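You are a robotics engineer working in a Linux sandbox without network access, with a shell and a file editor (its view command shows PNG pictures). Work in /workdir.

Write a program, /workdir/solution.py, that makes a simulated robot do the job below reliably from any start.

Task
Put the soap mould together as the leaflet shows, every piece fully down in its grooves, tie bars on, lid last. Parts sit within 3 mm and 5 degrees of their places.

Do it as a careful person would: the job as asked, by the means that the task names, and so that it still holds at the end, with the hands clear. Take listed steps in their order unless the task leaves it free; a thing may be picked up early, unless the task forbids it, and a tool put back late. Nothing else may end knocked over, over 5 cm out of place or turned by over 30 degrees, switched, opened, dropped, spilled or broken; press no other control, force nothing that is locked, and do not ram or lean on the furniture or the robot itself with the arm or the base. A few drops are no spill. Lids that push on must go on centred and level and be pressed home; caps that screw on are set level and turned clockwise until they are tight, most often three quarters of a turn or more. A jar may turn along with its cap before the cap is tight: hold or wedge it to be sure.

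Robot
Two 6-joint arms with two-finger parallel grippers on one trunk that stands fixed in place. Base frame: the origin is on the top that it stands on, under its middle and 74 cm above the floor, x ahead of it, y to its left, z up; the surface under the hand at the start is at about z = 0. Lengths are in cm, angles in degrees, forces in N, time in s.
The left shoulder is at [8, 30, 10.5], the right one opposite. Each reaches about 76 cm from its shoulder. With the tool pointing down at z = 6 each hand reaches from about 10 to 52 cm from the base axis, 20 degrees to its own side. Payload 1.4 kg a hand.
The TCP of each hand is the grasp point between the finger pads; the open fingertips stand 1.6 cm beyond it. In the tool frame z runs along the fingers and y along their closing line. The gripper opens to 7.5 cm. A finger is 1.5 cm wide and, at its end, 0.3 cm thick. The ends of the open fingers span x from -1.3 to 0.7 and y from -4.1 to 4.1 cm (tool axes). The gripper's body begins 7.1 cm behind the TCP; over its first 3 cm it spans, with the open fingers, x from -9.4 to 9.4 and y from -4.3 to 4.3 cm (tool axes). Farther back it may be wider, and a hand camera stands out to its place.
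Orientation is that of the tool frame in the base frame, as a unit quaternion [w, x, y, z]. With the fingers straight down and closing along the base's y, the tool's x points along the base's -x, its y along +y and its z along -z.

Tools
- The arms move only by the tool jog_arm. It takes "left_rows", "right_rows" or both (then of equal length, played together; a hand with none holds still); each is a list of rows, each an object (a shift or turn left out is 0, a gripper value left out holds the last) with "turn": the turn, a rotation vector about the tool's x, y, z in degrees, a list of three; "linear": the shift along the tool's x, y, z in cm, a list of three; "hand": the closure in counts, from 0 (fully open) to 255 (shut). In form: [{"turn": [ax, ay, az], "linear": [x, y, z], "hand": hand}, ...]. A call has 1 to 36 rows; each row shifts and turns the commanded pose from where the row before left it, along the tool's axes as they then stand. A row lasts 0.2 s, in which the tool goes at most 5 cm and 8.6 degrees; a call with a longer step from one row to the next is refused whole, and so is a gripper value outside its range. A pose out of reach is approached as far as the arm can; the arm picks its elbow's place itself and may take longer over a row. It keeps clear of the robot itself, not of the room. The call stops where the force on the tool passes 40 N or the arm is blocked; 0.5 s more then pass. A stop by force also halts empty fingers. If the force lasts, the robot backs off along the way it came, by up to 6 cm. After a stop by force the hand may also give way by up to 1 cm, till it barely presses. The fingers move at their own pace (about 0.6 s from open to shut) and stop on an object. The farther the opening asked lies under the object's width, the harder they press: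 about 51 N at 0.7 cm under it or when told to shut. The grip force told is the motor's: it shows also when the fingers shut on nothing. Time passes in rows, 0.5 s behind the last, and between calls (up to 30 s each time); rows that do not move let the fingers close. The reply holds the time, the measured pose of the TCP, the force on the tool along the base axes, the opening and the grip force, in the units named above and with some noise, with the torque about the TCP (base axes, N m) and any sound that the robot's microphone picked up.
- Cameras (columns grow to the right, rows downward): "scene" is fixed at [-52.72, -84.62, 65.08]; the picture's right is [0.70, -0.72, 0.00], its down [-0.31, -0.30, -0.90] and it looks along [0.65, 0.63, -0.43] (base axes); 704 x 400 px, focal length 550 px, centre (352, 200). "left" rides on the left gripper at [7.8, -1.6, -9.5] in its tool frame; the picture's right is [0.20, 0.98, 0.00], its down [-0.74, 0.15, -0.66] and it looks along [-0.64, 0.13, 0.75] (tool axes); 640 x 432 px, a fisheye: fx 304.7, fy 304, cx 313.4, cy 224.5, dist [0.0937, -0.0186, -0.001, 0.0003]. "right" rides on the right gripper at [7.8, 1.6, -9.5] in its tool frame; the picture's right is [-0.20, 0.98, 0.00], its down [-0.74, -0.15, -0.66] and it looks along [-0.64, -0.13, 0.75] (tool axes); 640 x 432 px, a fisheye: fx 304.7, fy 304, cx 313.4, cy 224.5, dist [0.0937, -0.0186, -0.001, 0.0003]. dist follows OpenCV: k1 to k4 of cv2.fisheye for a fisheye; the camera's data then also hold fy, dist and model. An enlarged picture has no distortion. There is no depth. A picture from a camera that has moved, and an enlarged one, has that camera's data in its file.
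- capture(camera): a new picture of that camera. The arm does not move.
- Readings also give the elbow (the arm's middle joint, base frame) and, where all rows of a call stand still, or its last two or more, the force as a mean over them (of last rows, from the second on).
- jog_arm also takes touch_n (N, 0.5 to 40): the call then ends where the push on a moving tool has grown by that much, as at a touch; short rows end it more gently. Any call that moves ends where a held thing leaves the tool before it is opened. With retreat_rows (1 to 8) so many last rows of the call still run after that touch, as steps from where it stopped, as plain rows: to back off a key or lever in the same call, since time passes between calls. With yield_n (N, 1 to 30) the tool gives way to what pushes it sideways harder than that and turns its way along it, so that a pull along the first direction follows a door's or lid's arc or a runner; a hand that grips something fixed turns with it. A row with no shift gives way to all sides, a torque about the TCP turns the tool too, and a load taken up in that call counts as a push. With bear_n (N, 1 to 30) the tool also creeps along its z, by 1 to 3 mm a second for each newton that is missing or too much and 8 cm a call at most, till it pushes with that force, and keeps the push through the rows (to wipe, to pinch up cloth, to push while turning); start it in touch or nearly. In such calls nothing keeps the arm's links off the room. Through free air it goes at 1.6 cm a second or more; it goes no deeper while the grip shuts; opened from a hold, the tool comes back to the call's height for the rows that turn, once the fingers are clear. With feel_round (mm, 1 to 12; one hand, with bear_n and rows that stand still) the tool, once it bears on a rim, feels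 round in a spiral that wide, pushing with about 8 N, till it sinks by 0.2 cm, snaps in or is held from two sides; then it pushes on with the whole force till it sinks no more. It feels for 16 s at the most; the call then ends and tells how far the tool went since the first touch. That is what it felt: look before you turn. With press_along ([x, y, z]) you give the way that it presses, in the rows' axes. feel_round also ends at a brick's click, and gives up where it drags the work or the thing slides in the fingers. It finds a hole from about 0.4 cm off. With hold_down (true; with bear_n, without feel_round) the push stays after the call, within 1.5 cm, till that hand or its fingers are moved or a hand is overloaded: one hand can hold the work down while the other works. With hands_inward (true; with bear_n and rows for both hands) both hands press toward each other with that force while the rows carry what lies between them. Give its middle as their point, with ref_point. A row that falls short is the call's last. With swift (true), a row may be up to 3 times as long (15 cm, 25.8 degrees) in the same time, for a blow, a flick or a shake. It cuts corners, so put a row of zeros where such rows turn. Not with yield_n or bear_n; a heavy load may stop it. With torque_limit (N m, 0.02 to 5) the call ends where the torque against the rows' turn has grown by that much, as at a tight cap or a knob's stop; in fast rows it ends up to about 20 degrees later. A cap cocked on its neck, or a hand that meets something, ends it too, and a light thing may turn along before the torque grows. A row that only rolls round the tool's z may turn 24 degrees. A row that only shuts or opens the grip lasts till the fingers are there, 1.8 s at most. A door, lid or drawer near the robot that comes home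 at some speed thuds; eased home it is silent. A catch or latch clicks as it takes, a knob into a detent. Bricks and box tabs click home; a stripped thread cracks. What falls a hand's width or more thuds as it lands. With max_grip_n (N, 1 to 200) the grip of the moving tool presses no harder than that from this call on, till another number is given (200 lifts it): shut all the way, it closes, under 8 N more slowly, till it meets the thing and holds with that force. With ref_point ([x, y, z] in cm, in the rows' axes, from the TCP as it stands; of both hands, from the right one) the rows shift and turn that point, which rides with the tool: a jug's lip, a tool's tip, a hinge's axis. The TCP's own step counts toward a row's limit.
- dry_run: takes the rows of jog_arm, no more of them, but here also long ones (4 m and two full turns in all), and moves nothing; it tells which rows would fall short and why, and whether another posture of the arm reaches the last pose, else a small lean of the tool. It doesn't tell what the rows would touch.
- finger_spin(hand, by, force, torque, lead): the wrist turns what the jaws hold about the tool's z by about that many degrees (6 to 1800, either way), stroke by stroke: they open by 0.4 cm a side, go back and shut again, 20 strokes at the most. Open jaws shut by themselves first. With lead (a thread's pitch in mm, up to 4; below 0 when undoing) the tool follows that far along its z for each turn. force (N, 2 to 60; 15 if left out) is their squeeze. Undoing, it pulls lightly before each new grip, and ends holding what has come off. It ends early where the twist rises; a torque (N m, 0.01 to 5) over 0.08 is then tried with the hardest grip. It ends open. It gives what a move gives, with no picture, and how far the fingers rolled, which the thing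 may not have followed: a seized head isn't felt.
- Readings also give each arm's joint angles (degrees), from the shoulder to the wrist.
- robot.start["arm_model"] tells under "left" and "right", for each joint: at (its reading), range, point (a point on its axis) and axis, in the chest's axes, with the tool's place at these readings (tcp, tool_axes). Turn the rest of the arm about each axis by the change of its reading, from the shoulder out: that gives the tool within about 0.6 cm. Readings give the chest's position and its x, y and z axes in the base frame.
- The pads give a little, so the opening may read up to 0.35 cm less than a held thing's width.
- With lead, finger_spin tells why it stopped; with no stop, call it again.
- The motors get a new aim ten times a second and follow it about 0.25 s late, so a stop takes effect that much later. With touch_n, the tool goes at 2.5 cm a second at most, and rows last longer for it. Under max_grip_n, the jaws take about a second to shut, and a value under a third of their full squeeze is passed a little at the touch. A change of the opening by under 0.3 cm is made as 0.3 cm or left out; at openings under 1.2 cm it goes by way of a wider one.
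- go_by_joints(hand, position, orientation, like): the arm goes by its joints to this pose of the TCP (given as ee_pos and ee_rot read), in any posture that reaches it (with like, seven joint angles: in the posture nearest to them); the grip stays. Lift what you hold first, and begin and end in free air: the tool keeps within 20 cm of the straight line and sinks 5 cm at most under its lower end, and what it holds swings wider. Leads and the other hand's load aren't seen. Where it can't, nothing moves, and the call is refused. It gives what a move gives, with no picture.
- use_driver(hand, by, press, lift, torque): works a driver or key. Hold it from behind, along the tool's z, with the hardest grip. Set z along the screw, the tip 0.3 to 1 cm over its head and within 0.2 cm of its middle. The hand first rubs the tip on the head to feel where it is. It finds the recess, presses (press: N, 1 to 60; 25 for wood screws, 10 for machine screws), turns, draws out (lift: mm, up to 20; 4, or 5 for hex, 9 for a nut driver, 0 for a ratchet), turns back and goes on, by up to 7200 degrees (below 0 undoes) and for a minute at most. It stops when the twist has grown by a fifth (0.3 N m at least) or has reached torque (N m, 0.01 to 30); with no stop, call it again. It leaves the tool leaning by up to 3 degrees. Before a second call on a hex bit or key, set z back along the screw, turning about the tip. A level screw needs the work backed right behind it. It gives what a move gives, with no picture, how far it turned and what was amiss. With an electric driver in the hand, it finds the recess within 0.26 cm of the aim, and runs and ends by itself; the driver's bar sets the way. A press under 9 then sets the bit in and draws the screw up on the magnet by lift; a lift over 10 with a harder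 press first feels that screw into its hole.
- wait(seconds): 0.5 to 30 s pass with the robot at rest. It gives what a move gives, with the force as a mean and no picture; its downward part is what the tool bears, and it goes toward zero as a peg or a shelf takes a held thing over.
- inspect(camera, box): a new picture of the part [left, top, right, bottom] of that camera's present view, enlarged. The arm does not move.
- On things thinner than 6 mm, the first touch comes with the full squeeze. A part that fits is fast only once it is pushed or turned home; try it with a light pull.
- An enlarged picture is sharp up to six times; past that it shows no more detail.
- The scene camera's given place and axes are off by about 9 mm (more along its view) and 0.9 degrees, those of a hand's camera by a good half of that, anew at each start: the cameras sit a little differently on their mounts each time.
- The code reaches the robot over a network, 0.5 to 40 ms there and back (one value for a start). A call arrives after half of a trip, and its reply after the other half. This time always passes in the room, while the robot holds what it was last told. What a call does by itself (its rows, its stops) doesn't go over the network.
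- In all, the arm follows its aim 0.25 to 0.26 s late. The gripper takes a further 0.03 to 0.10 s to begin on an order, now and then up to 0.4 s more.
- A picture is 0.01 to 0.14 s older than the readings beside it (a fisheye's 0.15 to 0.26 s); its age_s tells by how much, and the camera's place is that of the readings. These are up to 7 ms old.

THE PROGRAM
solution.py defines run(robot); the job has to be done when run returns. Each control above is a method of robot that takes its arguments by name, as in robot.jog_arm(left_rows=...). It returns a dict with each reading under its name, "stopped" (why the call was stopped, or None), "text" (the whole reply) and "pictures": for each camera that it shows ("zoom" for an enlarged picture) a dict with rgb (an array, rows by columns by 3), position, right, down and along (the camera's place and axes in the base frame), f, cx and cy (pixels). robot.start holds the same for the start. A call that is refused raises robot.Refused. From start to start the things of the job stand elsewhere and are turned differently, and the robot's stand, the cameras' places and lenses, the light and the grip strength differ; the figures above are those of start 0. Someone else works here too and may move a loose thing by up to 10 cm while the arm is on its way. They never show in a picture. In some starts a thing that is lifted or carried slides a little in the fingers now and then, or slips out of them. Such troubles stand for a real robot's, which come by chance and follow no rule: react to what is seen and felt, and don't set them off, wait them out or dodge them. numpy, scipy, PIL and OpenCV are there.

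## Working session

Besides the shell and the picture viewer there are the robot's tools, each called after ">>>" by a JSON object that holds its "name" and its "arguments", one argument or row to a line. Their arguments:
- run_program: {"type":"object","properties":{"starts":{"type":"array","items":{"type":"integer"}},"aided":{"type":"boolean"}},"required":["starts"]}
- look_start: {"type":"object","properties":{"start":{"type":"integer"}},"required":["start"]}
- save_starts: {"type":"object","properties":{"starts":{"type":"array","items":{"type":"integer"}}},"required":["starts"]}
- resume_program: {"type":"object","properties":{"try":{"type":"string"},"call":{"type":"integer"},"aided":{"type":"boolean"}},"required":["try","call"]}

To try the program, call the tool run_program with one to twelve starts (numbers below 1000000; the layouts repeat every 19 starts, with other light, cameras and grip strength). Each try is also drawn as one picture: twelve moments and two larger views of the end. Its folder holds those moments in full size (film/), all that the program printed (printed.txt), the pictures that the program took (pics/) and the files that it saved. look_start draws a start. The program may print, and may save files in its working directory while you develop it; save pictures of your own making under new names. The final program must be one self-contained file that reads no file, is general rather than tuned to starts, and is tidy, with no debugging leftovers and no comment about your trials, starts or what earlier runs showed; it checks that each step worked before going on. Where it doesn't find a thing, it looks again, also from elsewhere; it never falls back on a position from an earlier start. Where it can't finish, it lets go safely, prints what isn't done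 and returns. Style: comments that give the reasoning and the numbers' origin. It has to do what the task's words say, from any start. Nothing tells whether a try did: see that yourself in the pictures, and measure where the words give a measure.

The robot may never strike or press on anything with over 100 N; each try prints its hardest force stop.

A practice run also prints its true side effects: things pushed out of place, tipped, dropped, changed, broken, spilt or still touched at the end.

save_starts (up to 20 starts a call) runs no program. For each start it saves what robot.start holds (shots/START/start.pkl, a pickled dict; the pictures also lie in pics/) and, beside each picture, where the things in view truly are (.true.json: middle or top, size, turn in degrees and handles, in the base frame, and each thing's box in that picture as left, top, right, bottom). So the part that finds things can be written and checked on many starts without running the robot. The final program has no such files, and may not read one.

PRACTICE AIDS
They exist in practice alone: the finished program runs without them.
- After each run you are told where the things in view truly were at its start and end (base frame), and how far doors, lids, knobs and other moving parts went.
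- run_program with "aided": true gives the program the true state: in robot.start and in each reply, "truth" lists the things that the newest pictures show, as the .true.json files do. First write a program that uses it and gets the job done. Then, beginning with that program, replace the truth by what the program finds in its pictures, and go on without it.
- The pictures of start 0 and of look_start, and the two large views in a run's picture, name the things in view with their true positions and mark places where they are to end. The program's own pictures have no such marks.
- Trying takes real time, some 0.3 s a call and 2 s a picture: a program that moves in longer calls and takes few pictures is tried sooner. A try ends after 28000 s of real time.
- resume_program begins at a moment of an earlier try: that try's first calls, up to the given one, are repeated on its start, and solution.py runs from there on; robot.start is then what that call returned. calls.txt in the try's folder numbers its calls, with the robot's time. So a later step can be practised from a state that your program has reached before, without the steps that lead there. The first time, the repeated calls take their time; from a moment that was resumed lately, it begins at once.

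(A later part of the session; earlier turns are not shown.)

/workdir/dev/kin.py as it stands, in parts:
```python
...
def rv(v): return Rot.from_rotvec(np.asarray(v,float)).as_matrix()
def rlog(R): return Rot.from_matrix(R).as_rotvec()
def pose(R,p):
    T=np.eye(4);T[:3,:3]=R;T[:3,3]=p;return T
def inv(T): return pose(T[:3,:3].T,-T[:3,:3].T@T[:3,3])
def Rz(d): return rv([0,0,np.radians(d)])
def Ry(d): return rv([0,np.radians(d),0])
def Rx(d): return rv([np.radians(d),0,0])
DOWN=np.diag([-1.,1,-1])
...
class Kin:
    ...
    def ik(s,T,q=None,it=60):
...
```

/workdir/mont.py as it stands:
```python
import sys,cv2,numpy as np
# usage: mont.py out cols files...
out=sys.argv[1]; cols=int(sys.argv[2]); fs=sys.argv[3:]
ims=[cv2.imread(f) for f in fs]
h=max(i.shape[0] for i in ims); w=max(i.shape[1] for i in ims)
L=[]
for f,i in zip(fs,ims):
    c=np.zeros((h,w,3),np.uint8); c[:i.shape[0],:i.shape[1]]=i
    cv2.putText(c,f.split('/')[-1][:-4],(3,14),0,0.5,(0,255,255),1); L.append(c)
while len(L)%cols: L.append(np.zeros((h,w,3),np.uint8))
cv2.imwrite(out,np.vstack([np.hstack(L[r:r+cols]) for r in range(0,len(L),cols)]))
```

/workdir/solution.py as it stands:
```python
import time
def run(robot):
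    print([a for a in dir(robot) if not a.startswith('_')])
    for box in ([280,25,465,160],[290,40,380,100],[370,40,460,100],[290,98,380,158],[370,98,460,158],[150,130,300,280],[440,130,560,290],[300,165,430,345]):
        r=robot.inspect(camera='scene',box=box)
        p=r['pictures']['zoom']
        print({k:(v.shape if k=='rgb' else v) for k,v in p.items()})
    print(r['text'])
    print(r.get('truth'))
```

```bash
cd /workdir/dev; cat > base0.py <<'E'
import pickle,time
LOG=[]
class Rec:
    def __init__(s,robot): s.r=robot; s.start=robot.start; s.Refused=robot.Refused; LOG.append(('start',{},robot.start))
    def __getattr__(s,n):
        def f(**k):
            r=getattr(s.r,n)(**k); LOG.append((n,k,r)); return r
        return f
def q2R(q): return Rot.from_quat([q[1],q[2],q[3],q[0]]).as_matrix()
class Arm:
    def __init__(s,robot,side):
        s.r=robot;s.side=side;s.k=Kin(robot.start,side);s.read(robot.start);s.cmd=s.T.copy()
    def read(s,r):
        s.T=pose(q2R(r[s.side+'_ee_rot']),r[s.side+'_ee_pos']); s.q=np.radians(np.array(r[s.side+'_joint angles'])[J]); s.last=r
    def rows(s,T,step=3.0,turn=6.0):
        A=s.cmd; w=rlog(A[:3,:3].T@T[:3,:3]); d=T[:3,3]-A[:3,3]
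        n=int(max(1,np.ceil(np.linalg.norm(d)/step),np.ceil(np.degrees(np.linalg.norm(w))/turn)))
        out=[]
        for i in range(n):
            R=A[:3,:3]@rv(w*i/n)
            out.append(dict(turn=list(map(float,np.degrees(w/n))),linear=list(map(float,R.T@d/n))))
        return out
    def move(s,T,hand=None,rest=2,step=3.0,turn=6.0,**kw):
        rows=s.rows(T,step,turn)+[{} for _ in range(rest)]
        if hand is not None: rows[0]['hand']=hand
        for i in range(0,len(rows),36):
            r=s.r.jog_arm(**{s.side+'_rows':rows[i:i+36]},**kw); s.read(r)
            if r['stopped']: print('STOP',r['stopped']); break
        s.cmd=T.copy()
        print(s.side,'cmd',np.round(T[:3,3],2),'err',np.round(s.T[:3,3]-T[:3,3],2),np.round(np.degrees(rlog(s.T[:3,:3]@T[:3,:3].T)),2),'F',r[s.side+'_wrist_force'],'q',np.round(np.degrees(s.q),1),'dq',np.round(np.degrees(s.q-s.k.ik(T,s.q)[0]),2))
        return r
def tool(p,yaw=0,lean=0,side=0): return pose(Rz(yaw)@Rx(side)@Ry(-lean)@DOWN,p)
def run(robot):
    try: main(Rec(robot))
    finally: pickle.dump(LOG,open('log.pkl','wb'))
E
cat > e1.py <<'E'
def main(robot):
    L=Arm(robot,'left');R=Arm(robot,'right')
    r=R.move(tool([38,-30,22],0,22)); print(r['text']); print(r['pictures'].keys())
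    L.move(tool([38,30,22],0,22))
    robot.capture(camera='right'); robot.capture(camera='left')
    for i in range(3): R.move(R.cmd)
    for ax in range(3):
      for d in [0.2]*4+[-0.2]*8+[0.2]*4:
        T=R.cmd.copy();T[ax,3]+=d;R.move(T,rest=1)
    for T in (tool([25,-32,22],0,10),tool([25,-15,18],45,10),tool([28,-2,14],55,5),tool([30,0,14],90,5),tool([30,0,14],10,10),tool([38,-30,22],0,22)):
        R.move(T); robot.capture(camera='right')
    for T in (tool([25,32,24],0,15),tool([30,40,18],20,10),tool([28,15,18],-45,10),tool([28,2,14],-55,5),tool([38,30,22],0,22)):
        L.move(T); robot.capture(camera='left')
E
cat kin.py base0.py e1.py > ../solution.py
```

```text
(no output)
```

>>> {"name": "run_program", "arguments": {
  "starts": [9],
  "aided": true
}}

```text
start 9: the program ran to its end; ended at 79 s after 77 calls; force stops 0; side effects: none; picture: runs/003_start9/film.png
truly, at the start (base frame, cm): soap mould base middle [25.7, 0.8, 1.3], turned 14.0 degrees; grooved side middle [37.4, 43.2, 6.0], turned -2.0 degrees; grooved side middle [37.2, 37.7, 6.0], turned 178.0 degrees; mould lid middle [36.5, 25.1, 3.4], turned 178.0 degrees; end board middle [50.5, -31.5, 4.4], turned 0.0 degrees; end board middle [45.9, -31.5, 4.4], turned 0.0 degrees; divider middle [41.3, -31.5, 4.2], turned 0.0 degrees; divider middle [36.7, -31.5, 4.2], turned 0.0 degrees; divider middle [32.1, -31.5, 4.2], turned 0.0 degrees; divider middle [27.5, -31.5, 4.2], turned 0.0 degrees; divider middle [22.9, -31.5, 4.2], turned 0.0 degrees; tie bar middle [28.6, -47.0, 2.2], turned -80.0 degrees; tie bar middle [53.3, -47.5, 2.2], turned 89.0 degrees; soap mould sides board middle [37.0, 33.2, 1.5], turned -92.0 degrees; soap mould dividers board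 middle [36.5, -36.5, 1.5], turned -90.0 degrees; leaflet middle [64.3, -2.7, 13.3], turned -89.0 degrees
truly, at the end (base frame, cm): soap mould base middle [25.7, 0.8, 1.3], turned 14.0 degrees; grooved side middle [37.4, 43.2, 6.0], turned -2.0 degrees; grooved side middle [37.2, 37.7, 6.0], turned 178.0 degrees; mould lid middle [36.5, 25.1, 3.4], turned 178.0 degrees; end board middle [50.5, -31.5, 4.4], turned 0.0 degrees; end board middle [45.9, -31.5, 4.4], turned 0.0 degrees; divider middle [41.3, -31.5, 4.2], turned 0.0 degrees; divider middle [36.7, -31.5, 4.2], turned 0.0 degrees; divider middle [32.1, -31.5, 4.2], turned 0.0 degrees; divider middle [27.5, -31.5, 4.2], turned 0.0 degrees; divider middle [22.9, -31.5, 4.2], turned 0.0 degrees; tie bar middle [28.6, -47.0, 2.2], turned -80.0 degrees; tie bar middle [53.3, -47.5, 2.2], turned 89.0 degrees; soap mould sides board middle [37.0, 33.2, 1.5], turned -92.0 degrees; soap mould dividers board middle [36.5, -36.5, 1.5], turned -90.0 degrees; leaflet middle [64.3, -2.7, 13.3], turned -89.0 degrees
1]
right cmd [ 38.  -30.   21.4] err [ 0.07 -0.04 -0.38] [-0.04  0.68  0.22] F [0.2, -0.4, -0.8] q [-0.1  3.3 81.6 73.7 89.9 -0.3] dq [-0.12  0.4   0.34 -0.13 -0.1  -0.31]
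right cmd [ 38.  -30.   21.6] err [ 0.06 -0.07 -0.34] [-0.04  0.44  0.23] F [-0.6, 0.5, -0.8] q [-0.1  3.3 81.1 74.  89.9 -0.3] dq [-0.12  0.24  0.49 -0.32 -0.1  -0.31]
right cmd [ 38.  -30.   21.8] err [ 0.08 -0.07 -0.24] [-0.04  0.21  0.22] F [-1.5, -0.2, -1.3] q [-0.1  3.4 80.3 74.5 89.9 -0.3] dq [-0.12  0.17  0.35 -0.32 -0.1  -0.31]
right cmd [ 38. -30.  22.] err [ 0.09 -0.01 -0.16] [-0.04 -0.01  0.22] F [-1.4, -0.6, -1.7] q [ 0.   3.4 79.7 74.9 89.9 -0.2] dq [-0.02  0.01  0.41 -0.41 -0.1  -0.21]
right cmd [ 25. -32.  22.] err [ 1.91  0.25 -0.12] [-0.32 -1.93 -0.26] F [1.1, -0.1, 2.0] q [ -4.5 -10.7  91.4  87.4  89.4  -4.1] dq [ 1.06  1.97 -1.22 -0.6   0.37  1.38]
right cmd [ 25. -15.  18.] err [ 1.47  0.09 -0.25] [-0.22 -1.01 -0.34] F [-0.8, -1.1, -0.7] q [37.3 -3.1 94.7 77.7 89.5 -7.4] dq [-1.35  1.68 -0.97 -1.47  0.6  -1.14]
right cmd [28. -2. 14.] err [1.77 0.17 0.08] [ 0.39 -1.52 -0.07] F [-1.6, -2.2, -1.1] q [50.6 26.4 67.5 79.8 90.6 -4.4] dq [-1.47  1.82 -2.99 -0.13  0.86 -1.47]
right cmd [30.  0. 14.] err [ 1.9  -0.01  0.1 ] [ 0.11 -1.84 -0.65] F [-1.1, -1.4, 0.0] q [ 52.4  32.7  58.   84.1  88.4 -37. ] dq [-1.51  1.78 -2.99  0.05  1.35 -1.  ]
right cmd [30.  0. 14.] err [ 1.73  0.47 -0.36] [-0.28 -0.98  0.8 ] F [2.3, 3.2, 1.9] q [49.  29.6 63.6 78.6 97.1 37.6] dq [-0.94  3.32 -4.07  0.25  0.7  -1.91]
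right cmd [ 38. -30.  22.] err [1.51 0.17 0.16] [-0.25 -1.54 -0.52] F [-0.9, -0.2, -0.9] q [ 0.5  5.4 77.1 74.  90.7  0.8] dq [ 0.48  2.   -2.19 -1.32  0.7   0.79]
left cmd [25. 32. 24.] err [ 2.03 -0.22 -0.47] [ 0.2  -1.21  0.26] F [0.7, -0.5, 2.4] q [ -4.8 -12.6  89.   87.4  88.9  -4.4] dq [ 1.24  2.36 -0.35 -0.6   0.46  1.43]
left cmd [30. 40. 18.] err [ 1.7  -0.45 -0.38] [-0.16 -0.98 -0.38] F [-2.0, -1.4, -1.6] q [-20.7   1.1  90.8  77.1  89.4  -1. ] dq [ 1.78  2.02 -1.22 -1.81 -0.17  1.44]
left cmd [28. 15. 18.] err [ 1.93  0.04 -0.33] [-0.05 -1.02  0.54] F [-1.2, 1.3, -0.2] q [ 32.9   2.8  89.   77.5  88.6 -11.4] dq [-1.9   2.4  -1.69 -1.56  0.36 -1.36]
left cmd [28.  2. 14.] err [ 2.12 -0.07 -0.17] [-0.38 -1.27 -0.1 ] F [-0.3, 2.2, -0.3] q [50.  26.8 67.6 79.5 90.3 -5. ] dq [-2.05  2.26 -2.95 -0.41  0.55 -2.07]
left cmd [38. 30. 22.] err [ 1.7  -0.33 -0.2 ] [ 0.31 -0.84 -0.41] F [-1.7, -0.7, -1.3] q [ 0.7  6.  77.1 74.  90.4  0.2] dq [ 0.71  2.6  -2.19 -1.31  0.4   0.21]
```

```bash
cd /workdir; head -58 runs/003_start9/printed.txt | cut -c1-200 | sed 's/right cmd//' | awk 'NR<45'; ls runs/003_start9/pics | grep png | tr '\n' ' '; ls -la runs/003_start9; cat runs/003_start9/calls.txt | head -12
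```

```text
 [ 38. -30.  22.] err [ 0.08  0.3  -0.3 ] [0.34 0.68 0.07] F [0.6, 0.6, 0.3] q [ 0.4  4.  79.3 75.5 89.9  0.4] dq [ 0.38  0.6   0.01  0.18 -0.1   0.39]
clock: 1.8
left_ee_pos: [39.59, 29.59, 11.71]
left_ee_rot: [-0.01, 0.0, 1.0, -0.003]
left_wrist_force: [-0.1, 0.8, 0.0]
left_mean force: [-0.14, -0.19, 0.06]
left_torque: [0.03, -0.02, 0.03]
left_width: 7.5
left_finger_force: 0.1
left_joint angles: [0.5, 25.4, 0.0, 75.4, 80.4, 89.7, 0.5]
left_elbow: [19.31, 29.91, 34.28]
right_ee_pos: [38.08, -29.7, 21.7]
right_ee_rot: [0.185, 0.0, 0.983, 0.003]
right_wrist_force: [0.6, 0.6, 0.3]
right_mean force: [0.66, 0.12, 0.56]
right_torque: [0.03, -0.02, 0.01]
right_width: 7.5
right_finger_force: 0.0
right_joint angles: [0.4, 4.0, 0.0, 79.3, 75.5, 89.9, 0.4]
right_elbow: [9.79, -30.01, 36.81]
right joints allow a turn about the tool's z of: [120.0, -120.0]
chest position: [-0.02, -0.01, 10.5]
chest axes: [[1.0, 0.0, 0.0], [0.0, 1.0, 0.0], [0.0, 0.0, 1.0]]
head pan, tilt: [1.5, 54.0]
dict_keys([])
left cmd [38. 30. 22.] err [ 0.    0.06 -0.28] [-0.13  0.44  0.09] F [1.2, -0.3, 0.6] q [-0.1  3.6 79.6 75.2 89.9  0. ] dq [-0.09  0.2   0.31 -0.12 -0.1   0.01]
 [ 38. -30.  22.] err [ 0.08  0.3  -0.29] [0.22 0.68 0.04] F [-0.1, 0.9, 0.6] q [ 0.4  4.  79.3 75.5 89.9  0.4] dq [ 0.38  0.6   0.01  0.18 -0.1   0.39]
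 [ 38. -30.  22.] err [ 0.08  0.3  -0.29] [0.22 0.68 0.04] F [0.2, -0.6, 0.2] q [ 0.4  3.9 79.3 75.5 89.9  0.4] dq [ 0.38  0.5   0.01  0.18 -0.1   0.39]
 [ 38. -30.  22.] err [ 0.08  0.3  -0.29] [0.22 0.68 0.04] F [0.2, 0.8, 0.8] q [ 0.4  3.9 79.3 75.5 89.9  0.4] dq [ 0.38  0.5   0.01  0.18 -0.1   0.39]
 [ 38.2 -30.   22. ] err [-0.1   0.26 -0.26] [0.22 0.68 0.04] F [-1.0, 0.0, -1.5] q [ 0.4  4.  79.2 75.5 89.9  0.4] dq [ 0.38  0.16  0.39  0.15 -0.1   0.39]
 [ 38.4 -30.   22. ] err [-0.16  0.25  0.  ] [0.22 0.1  0.04] F [-1.3, 0.5, -1.7] q [ 0.4  4.  78.6 75.5 89.9  0.4] dq [ 0.38 -0.29  0.27  0.12 -0.1   0.39]
 [ 38.6 -30.   22. ] err [-0.15  0.25  0.03] [0.22 0.1  0.04] F [-2.0, -0.1, -1.7] q [ 0.4  4.4 78.1 75.5 89.9  0.4] dq [ 0.38 -0.34  0.26  0.08 -0.1   0.39]
 [ 38.8 -30.   22. ] err [-0.17  0.25  0.  ] [0.22 0.1  0.04] F [-1.9, 0.3, -1.6] q [ 0.4  4.9 77.7 75.5 89.9  0.4] dq [ 0.38 -0.29  0.36  0.03 -0.1   0.39]
 [ 38.6 -30.   22. ] err [0.03 0.25 0.  ] [0.22 0.1  0.04] F [-0.1, 0.0, 0.0] q [ 0.4  4.9 77.7 75.5 89.9  0.4] dq [ 0.38  0.16 -0.14  0.08 -0.1   0.39]
 [ 38.4 -30.   22. ] err [ 0.19  0.24 -0.03] [0.22 0.1  0.04] F [1.2, 0.0, 1.3] q [ 0.3  4.8 77.8 75.5 89.9  0.3] dq [ 0.28  0.51 -0.53  0.12 -0.1   0.29]
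 [ 38.2 -30.   22. ] err [ 0.25  0.25 -0.14] [0.23 0.44 0.04] F [1.3, 1.6, 1.3] q [ 0.3  4.6 78.3 75.5 89.9  0.3] dq [ 0.28  0.76 -0.51  0.15 -0.1   0.29]
 [ 38. -30.  22.] err [ 0.17  0.19 -0.17] [0.2  0.44 0.16] F [1.8, 0.8, 1.4] q [ 0.2  4.  79.  75.5 89.9  0.2] dq [ 0.18  0.6  -0.29  0.18 -0.1   0.19]
 [ 37.8 -30.   22. ] err [ 0.17  0.17 -0.16] [0.2  0.44 0.16] F [1.5, 2.1, 1.9] q [ 0.2  3.5 79.5 75.5 89.9  0.2] dq [ 0.18  0.55 -0.26  0.21 -0.1   0.19]
 [ 37.6 -30.   22. ] err [ 0.2   0.16 -0.17] [0.2  0.44 0.16] F [1.9, 1.0, 1.0] q [ 0.2  3.2 79.8 75.5 89.9  0.2] dq [ 0.18  0.69 -0.43  0.23 -0.1   0.19]
 [ 37.4 -30.   22. ] err [ 0.18  0.15 -0.13] [0.2  0.44 0.16] F [2.1, -0.5, 1.7] q [ 0.2  2.7 80.2 75.4 89.9  0.2] dq [ 0.18  0.63 -0.49  0.15 -0.1   0.19]
 [ 37.2 -30.   22. ] err [ 0.15  0.16 -0.11] [0.2  0.44 0.16] F [1.6, 0.3, 1.9] q [ 0.2  2.2 80.7 75.4 89.9  0.2] dq [ 0.18  0.57 -0.44  0.17 -0.1   0.19]
 [ 37.4 -30.   22. ] err [-0.05  0.16 -0.11] [0.09 0.44 0.13] F [-0.5, 0.3, 0.1] q [ 0.2  2.2 80.7 75.4 89.9  0.2] dq [ 0.18  0.13  0.01  0.15 -0.1   0.19]
 [ 37.6 -30.   22. ] err [-0.23  0.16 -0.1 ] [0.09 0.44 0.13] F [-0.5, 0.4, -0.8] q [ 0.2  2.3 80.7 75.5 89.9  0.2] dq [ 0.18 -0.21  0.47  0.23 -0.1   0.19]
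 [ 37.8 -30.   22. ] err [-0.26  0.16 -0.08] [0.09 0.32 0.13] F [-1.6, -0.3, -1.0] q [ 0.2  2.6 80.3 75.5 89.9  0.2] dq [ 0.18 -0.35  0.54  0.21 -0.1   0.19]
000_left.png 000_right.png 000_scene.png 003_right.png 004_left.png 066_right.png 069_right.png 071_right.png 073_right.png 076_right.png 078_right.png 080_left.png 083_left.png 085_left.png 088_left.png 090_left.png total 14876
drwxr-xr-x 4 agent agent     4096 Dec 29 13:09 .
drwxr-xr-x 4 agent agent     4096 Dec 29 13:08 ..
-rw-r--r-- 1 agent agent     1367 Jan  1  1970 calls.txt
drwxr-xr-x 2 agent agent     4096 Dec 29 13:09 film
-rw-r--r-- 1 agent agent  1573406 Jan  1  1970 film.png
-rw-r--r-- 1 agent agent 13612832 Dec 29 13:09 log.pkl
drwxr-xr-x 2 agent agent     4096 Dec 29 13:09 pics
-rw-r--r-- 1 agent agent    11504 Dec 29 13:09 printed.txt
-rw-r--r-- 1 agent agent     4428 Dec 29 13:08 solution.py
1 1.8 s jog_arm
2 3.5 s jog_arm
3 3.5 s capture
4 3.6 s capture
5 4.7 s jog_arm
6 5.9 s jog_arm
7 7.0 s jog_arm
8 8.0 s jog_arm
9 8.9 s jog_arm
10 9.8 s jog_arm
11 10.8 s jog_arm
12 11.7 s jog_arm
```

```bash
cd /workdir; python3 mont.py pics/m.png 3 runs/003_start9/pics/0{03_right,66_right,69_right,71_right,73_right,76_right,04_left,80_left,83_left,85_left,88_left}.png; python3 -c "
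import pickle
L=pickle.load(open('runs/003_start9/log.pkl','rb'))
for n,k,r in L[53:56]: print(n,r['text'][:1500] if n!='capture' else r['text'], list(r.keys()))
" | grep -v '^left_\|^right_\|^chest'
```

```text
jog_arm clock: 50.4
right joints allow a turn about the tool's z of: [120.0, -120.0]
head pan, tilt: [1.5, 54.0] ['stopped', 'text', 'clock', 'left_ee_pos', 'left_ee_rot', 'left_wrist_force', 'left_torque', 'left_width', 'left_finger_force', 'left_joint angles', 'left_elbow', 'right_ee_pos', 'right_ee_rot', 'right_wrist_force', 'right_torque', 'right_width', 'right_finger_force', 'right_joint angles', 'right_elbow', "right joints allow a turn about the tool's z of", 'chest position', 'chest axes', 'head pan, tilt', 'truth', 'pictures']
jog_arm clock: 51.4
right joints allow a turn about the tool's z of: [120.0, -120.0]
head pan, tilt: [1.5, 54.0] ['stopped', 'text', 'clock', 'left_ee_pos', 'left_ee_rot', 'left_wrist_force', 'left_torque', 'left_width', 'left_finger_force', 'left_joint angles', 'left_elbow', 'right_ee_pos', 'right_ee_rot', 'right_wrist_force', 'right_torque', 'right_width', 'right_finger_force', 'right_joint angles', 'right_elbow', "right joints allow a turn about the tool's z of", 'chest position', 'chest axes', 'head pan, tilt', 'truth', 'pictures']
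jog_arm clock: 52.3
right joints allow a turn about the tool's z of: [120.0, -120.0]
head pan, tilt: [1.5, 54.0] ['stopped', 'text', 'clock', 'left_ee_pos', 'left_ee_rot', 'left_wrist_force', 'left_torque', 'left_width', 'left_finger_force', 'left_joint angles', 'left_elbow', 'right_ee_pos', 'right_ee_rot', 'right_wrist_force', 'right_torque', 'right_width', 'right_finger_force', 'right_joint angles', 'right_elbow', "right joints allow a turn about the tool's z of", 'chest position', 'chest axes', 'head pan, tilt', 'truth', 'pictures']
```

View /workdir/pics/m.png

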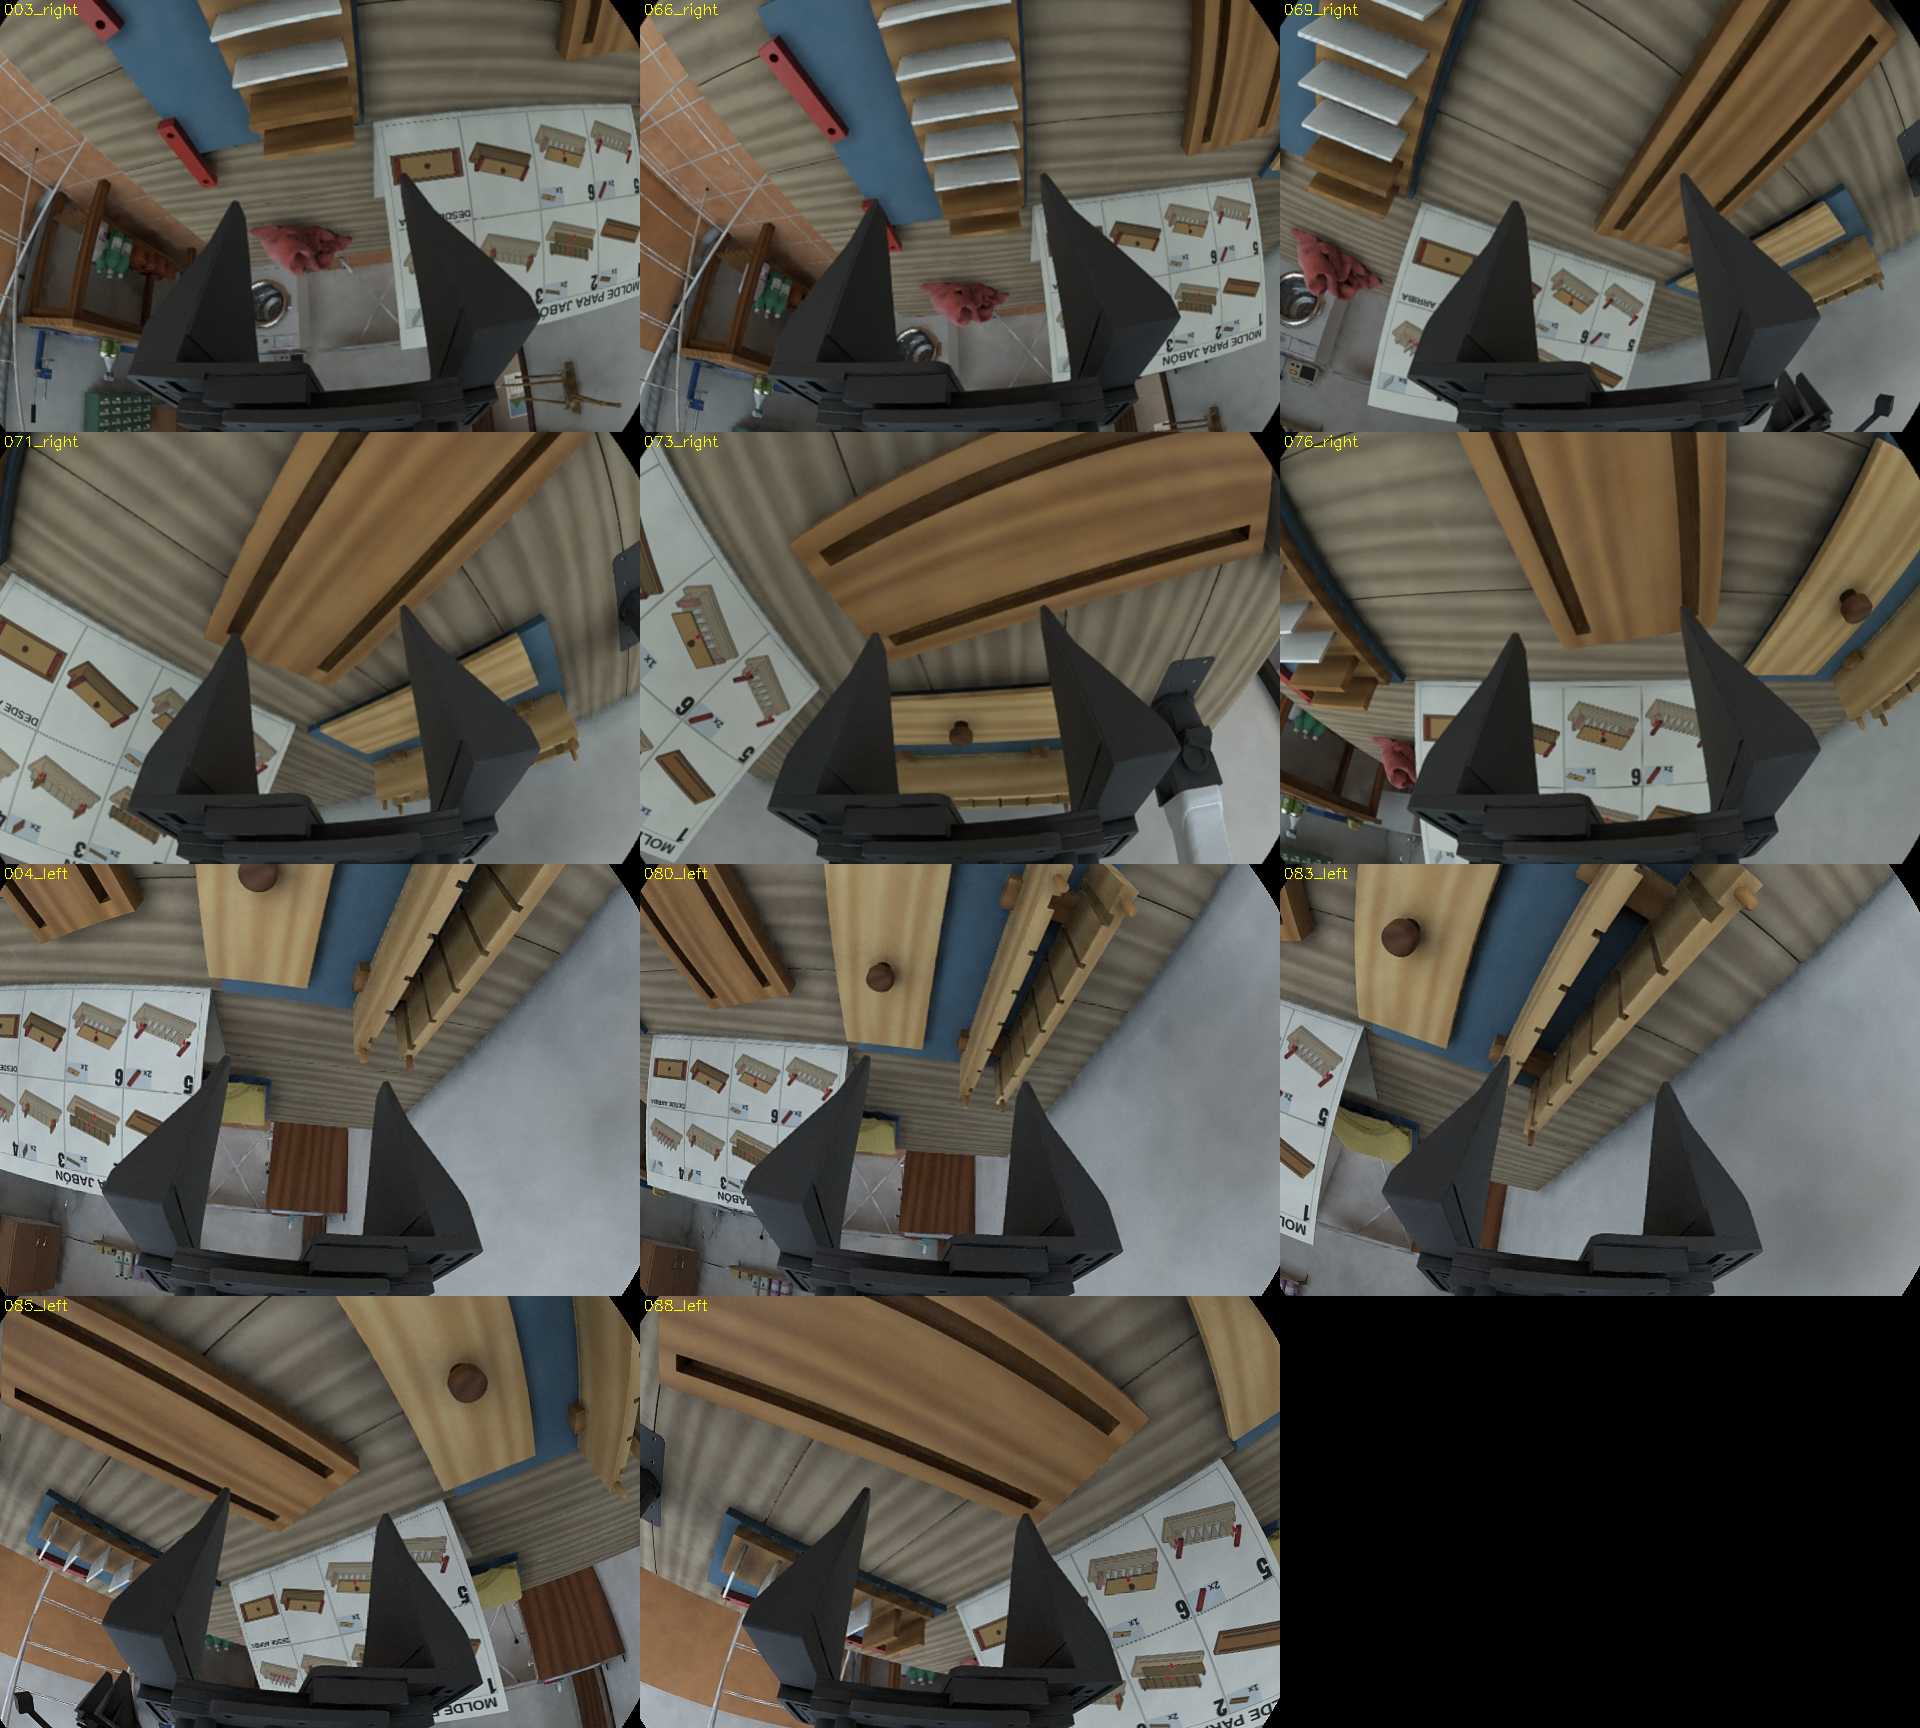

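```bash
cd /workdir/dev; cat > cam.py <<'E'
import cv2
class Cam:
    def __init__(s,p):
        u,_,v=np.linalg.svd(np.array([p['right'],p['down'],p['along']],float).T)
        s.T=pose(u@v,p['position']); s.fx=p['f']; s.fy=p.get('fy',p['f']); s.cx=p['cx']; s.cy=p['cy']
        s.k=np.array(p['dist']) if p.get('model')=='fisheye' else None
        s.rgb=p.get('rgb')
    def proj(s,P):
        P=np.asarray(P,float)
        if s.k is None:
            z=np.maximum(P[...,2],1e-3); x=P[...,0]/z; y=P[...,1]/z
        else:
            r=np.hypot(P[...,0],P[...,1])+1e-12; t=np.arctan2(r,P[...,2]); t2=t*t
            d=t*(1+t2*(s.k[0]+t2*(s.k[1]+t2*(s.k[2]+t2*s.k[3]))))/r; x=P[...,0]*d; y=P[...,1]*d
        return np.stack([x*s.fx+s.cx,y*s.fy+s.cy],-1)
    def ray(s,uv):
        uv=np.asarray(uv,float); x=(uv[...,0]-s.cx)/s.fx; y=(uv[...,1]-s.cy)/s.fy
        if s.k is None: v=np.stack([x,y,np.ones_like(x)],-1); return v/np.linalg.norm(v,axis=-1,keepdims=True)
        d=np.hypot(x,y)+1e-12; t=d.copy()
        for _ in range(8):
            t2=t*t; t=d/(1+t2*(s.k[0]+t2*(s.k[1]+t2*(s.k[2]+t2*s.k[3]))))
        return np.stack([x/d*np.sin(t),y/d*np.sin(t),np.cos(t)],-1)
def ap(T,P): return np.asarray(P,float)@T[:3,:3].T+T[:3,3]
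E
cat > e2.py <<'E'
def zoom(robot,side,pts,h=45):
    c=Cam(robot.capture(camera=side)['pictures'][side])
    for P in pts:
        u,v=c.proj(ap(inv(c.T),P))
        u=np.clip(u,h*1.48,640-h*1.48);v=np.clip(v,h,432-h)
        r=robot.inspect(camera=side,box=[int(u-h*1.48),int(v-h),int(u+h*1.48),int(v+h)])
        print(r['text'],{k:v for k,v in r['pictures']['zoom'].items() if k!='rgb'})
def main(robot):
    L=Arm(robot,'left');R=Arm(robot,'right')
    R.move(tool([38,-30,20],0,20)); L.move(tool([38,30,20],0,20))
    L.move(tool([25,41,17],0,8)); zoom(robot,'left',[[22,44,9],[25,43.5,8],[30,43,8.6],[23,38,9]],60)
    L.move(tool([27,39,17],70,8)); zoom(robot,'left',[[22,44,9],[25,43.5,6],[32,43,7]],60)
    L.move(tool([38,39,16],70,8,0)); zoom(robot,'left',[[37,43,7],[46,42,7]],60)
    L.move(tool([30,24,17],10,10))
    L.move(tool([34,24,9],60,20)); zoom(robot,'left',[[34,28,4],[27,37,3]],70)
    L.move(tool([30,24,17],10,10))
    L.move(tool([30,12,14],-30,10))
    L.move(tool([38,3,8],-30,10)); zoom(robot,'left',[[42,0,2.6],[40,8,2.6]],60)
    R.move(tool([28,-32,14],0,5)); zoom(robot,'right',[[23,-27,3],[27.5,-35,6]],60)
    R.move(tool([30,-32,14],70,5)); zoom(robot,'right',[[27.5,-27,4],[32,-27,4]],60)
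    R.move(tool([46,-32,14],50,15,0)); zoom(robot,'right',[[46,-27,4],[50,-27,5]],60)
    R.move(tool([40,-42,14],-20,10,0))
    R.move(tool([40,-46,8],-20,10,0)); zoom(robot,'right',[[43,-41,3],[43,-51,3]],50)
    R.move(tool([27,-50,8],-20,10,0)); zoom(robot,'right',[[24.6,-50.7,1.5],[34.6,-50.7,1.5]],50)
E
cat kin.py cam.py base0.py e2.py > ../solution.py; sed -i 's/^    L.move(tool(\[25,41,17\],0,8))/    L.move(tool([25,41,17],0,8))/' ../solution.py
```

```text
(no output)
```

>>> {"name": "run_program", "arguments": {
  "starts": [5],
  "aided": true
}}

```text
start 5: the program ran to its end; ended at 39 s after 49 calls; force stops 0; side effects: none; picture: runs/004_start5/film.png
truly, at the start (base frame, cm): soap mould base middle [21.0, -3.1, 1.3], turned -64.0 degrees; grooved side middle [36.4, 44.0, 6.0], turned -8.0 degrees; grooved side middle [35.6, 38.5, 6.0], turned 172.0 degrees; mould lid middle [34.1, 28.3, 3.4], turned -8.0 degrees; end board middle [50.5, -31.5, 4.4], turned 0.0 degrees; end board middle [45.9, -31.5, 4.4], turned 0.0 degrees; divider middle [41.3, -31.5, 4.2], turned 0.0 degrees; divider middle [36.7, -31.5, 4.2], turned 0.0 degrees; divider middle [32.1, -31.5, 4.2], turned 0.0 degrees; divider middle [27.5, -31.5, 4.2], turned 0.0 degrees; divider middle [22.9, -31.5, 4.2], turned 0.0 degrees; tie bar middle [29.6, -50.7, 0.8], turned -90.0 degrees; tie bar middle [43.0, -46.0, 2.2], turned -4.0 degrees; soap mould dividers board middle [36.5, -36.5, 1.5], turned -90.0 degrees; soap mould sides board middle [34.9, 34.1, 1.5], turned -98.0 degrees; leaflet middle [64.5, -3.0, 13.3], turned -90.0 degrees
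truly, at the end (base frame, cm): soap mould base middle [21.0, -3.1, 1.3], turned -64.0 degrees; grooved side middle [36.4, 44.0, 6.0], turned -8.0 degrees; grooved side middle [35.6, 38.5, 6.0], turned 172.0 degrees; mould lid middle [34.1, 28.3, 3.4], turned -8.0 degrees; end board middle [50.5, -31.5, 4.4], turned 0.0 degrees; end board middle [45.9, -31.5, 4.4], turned 0.0 degrees; divider middle [41.3, -31.5, 4.2], turned 0.0 degrees; divider middle [36.7, -31.5, 4.2], turned 0.0 degrees; divider middle [32.1, -31.5, 4.2], turned 0.0 degrees; divider middle [27.5, -31.5, 4.2], turned 0.0 degrees; divider middle [22.9, -31.5, 4.2], turned 0.0 degrees; tie bar middle [29.6, -50.7, 0.8], turned -90.0 degrees; tie bar middle [43.0, -46.0, 2.2], turned -4.0 degrees; soap mould dividers board middle [36.5, -36.5, 1.5], turned -90.0 degrees; leaflet middle [64.5, -3.0, 13.3], turned -90.0 degrees; soap mould sides board middle [34.9, 34.1, 1.5], turned -98.0 degrees
  0.0118]), 'down': array([0.3801, 0.585 , 0.7165]), 'along': array([ 0.3762,  0.61  , -0.6975]), 'f': 1036.5, 'cx': 272.6, 'cy': 496.3, 'age_s': 0.193}
right cmd [ 46. -32.  14.] err [-0.08 -0.09  0.17] [-0.72 -0.59  0.63] F [-2.5, 1.1, -0.5] q [ -2.8  26.3  67.1  76.9  78.7 -52.6] dq [ 0.13 -0.8   0.71 -0.45  0.62 -0.63]
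3.23 times; it has an f, cx and cy of its own {'position': array([ 38.26, -38.65,  21.31]), 'right': array([-0.6344,  0.772 ,  0.0379]), 'down': array([0.4548, 0.3331, 0.826 ]), 'along': array([ 0.625 ,  0.5412, -0.5624]), 'f': 983.2, 'cx': 140.0, 'cy': 669.7, 'age_s': 0.199}
3.38 times; it has an f, cx and cy of its own {'position': array([ 38.26, -38.65,  21.31]), 'right': array([-0.6344,  0.772 ,  0.0379]), 'down': array([0.4548, 0.3331, 0.826 ]), 'along': array([ 0.625 ,  0.5412, -0.5624]), 'f': 1031.3, 'cx': 276.3, 'cy': 524.6, 'age_s': 0.195}
right cmd [ 40. -42.  14.] err [ 0.15  0.06 -0.17] [0.33 0.05 0.5 ] F [2.0, -0.7, 1.0] q [-19.4  20.8  76.   73.4  89.7   0.1] dq [ 0.05  0.4  -0.12 -0.09 -0.39 -0.44]
right cmd [ 40. -46.   8.] err [0.05 0.   0.56] [-0.64 -0.5  -0.17] F [-0.3, 0.2, 0.3] q [-24.9  23.   84.8  61.5  89.5  -4.7] dq [ 0.1  -0.73 -0.35  0.32  0.37  0.22]
3.65 times; it has an f, cx and cy of its own {'position': array([ 31.8 , -41.17,  16.4 ]), 'right': array([0.5242, 0.851 , 0.032 ]), 'down': array([ 0.5162, -0.3474,  0.7828]), 'along': array([ 0.6773, -0.3939, -0.6214]), 'f': 1111.3, 'cx': -101.4, 'cy': 679.8, 'age_s': 0.199}
4.13 times; it has an f, cx and cy of its own {'position': array([ 31.8 , -41.17,  16.4 ]), 'right': array([0.5242, 0.851 , 0.032 ]), 'down': array([ 0.5162, -0.3474,  0.7828]), 'along': array([ 0.6773, -0.3939, -0.6214]), 'f': 1259.9, 'cx': 520.0, 'cy': 410.2, 'age_s': 0.205}
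right cmd [ 27. -50.   8.] err [ 0.07 -0.14 -0.01] [-0.    0.44 -0.24] F [1.4, -1.1, 0.0] q [-42.4   5.6 108.1  57.4  86.5 -21.9] dq [ 0.09  0.6  -0.61  0.36  0.31  0.29]
3.86 times; it has an f, cx and cy of its own {'position': array([ 18.93, -45.33,  16.01]), 'right': array([0.5259, 0.8499, 0.032 ]), 'down': array([ 0.5287, -0.3562,  0.7705]), 'along': array([ 0.6663, -0.3883, -0.6367]), 'f': 1175.1, 'cx': 498.6, 'cy': 834.9, 'age_s': 0.179}
4.15 times; it has an f, cx and cy of its own {'position': array([ 18.93, -45.33,  16.01]), 'right': array([0.5259, 0.8499, 0.032 ]), 'down': array([ 0.5287, -0.3562,  0.7705]), 'along': array([ 0.6663, -0.3883, -0.6367]), 'f': 1263.2, 'cx': 123.4, 'cy': 383.9, 'age_s': 0.209}
```

```bash
cd /workdir; f=(runs/004_start5/pics/*zoom.png); echo ${#f[@]}; python3 mont.py pics/m.png 3 ${f[@]:0:12}; python3 mont.py pics/m2.png 3 ${f[@]:12:12}
```

```text
23
```

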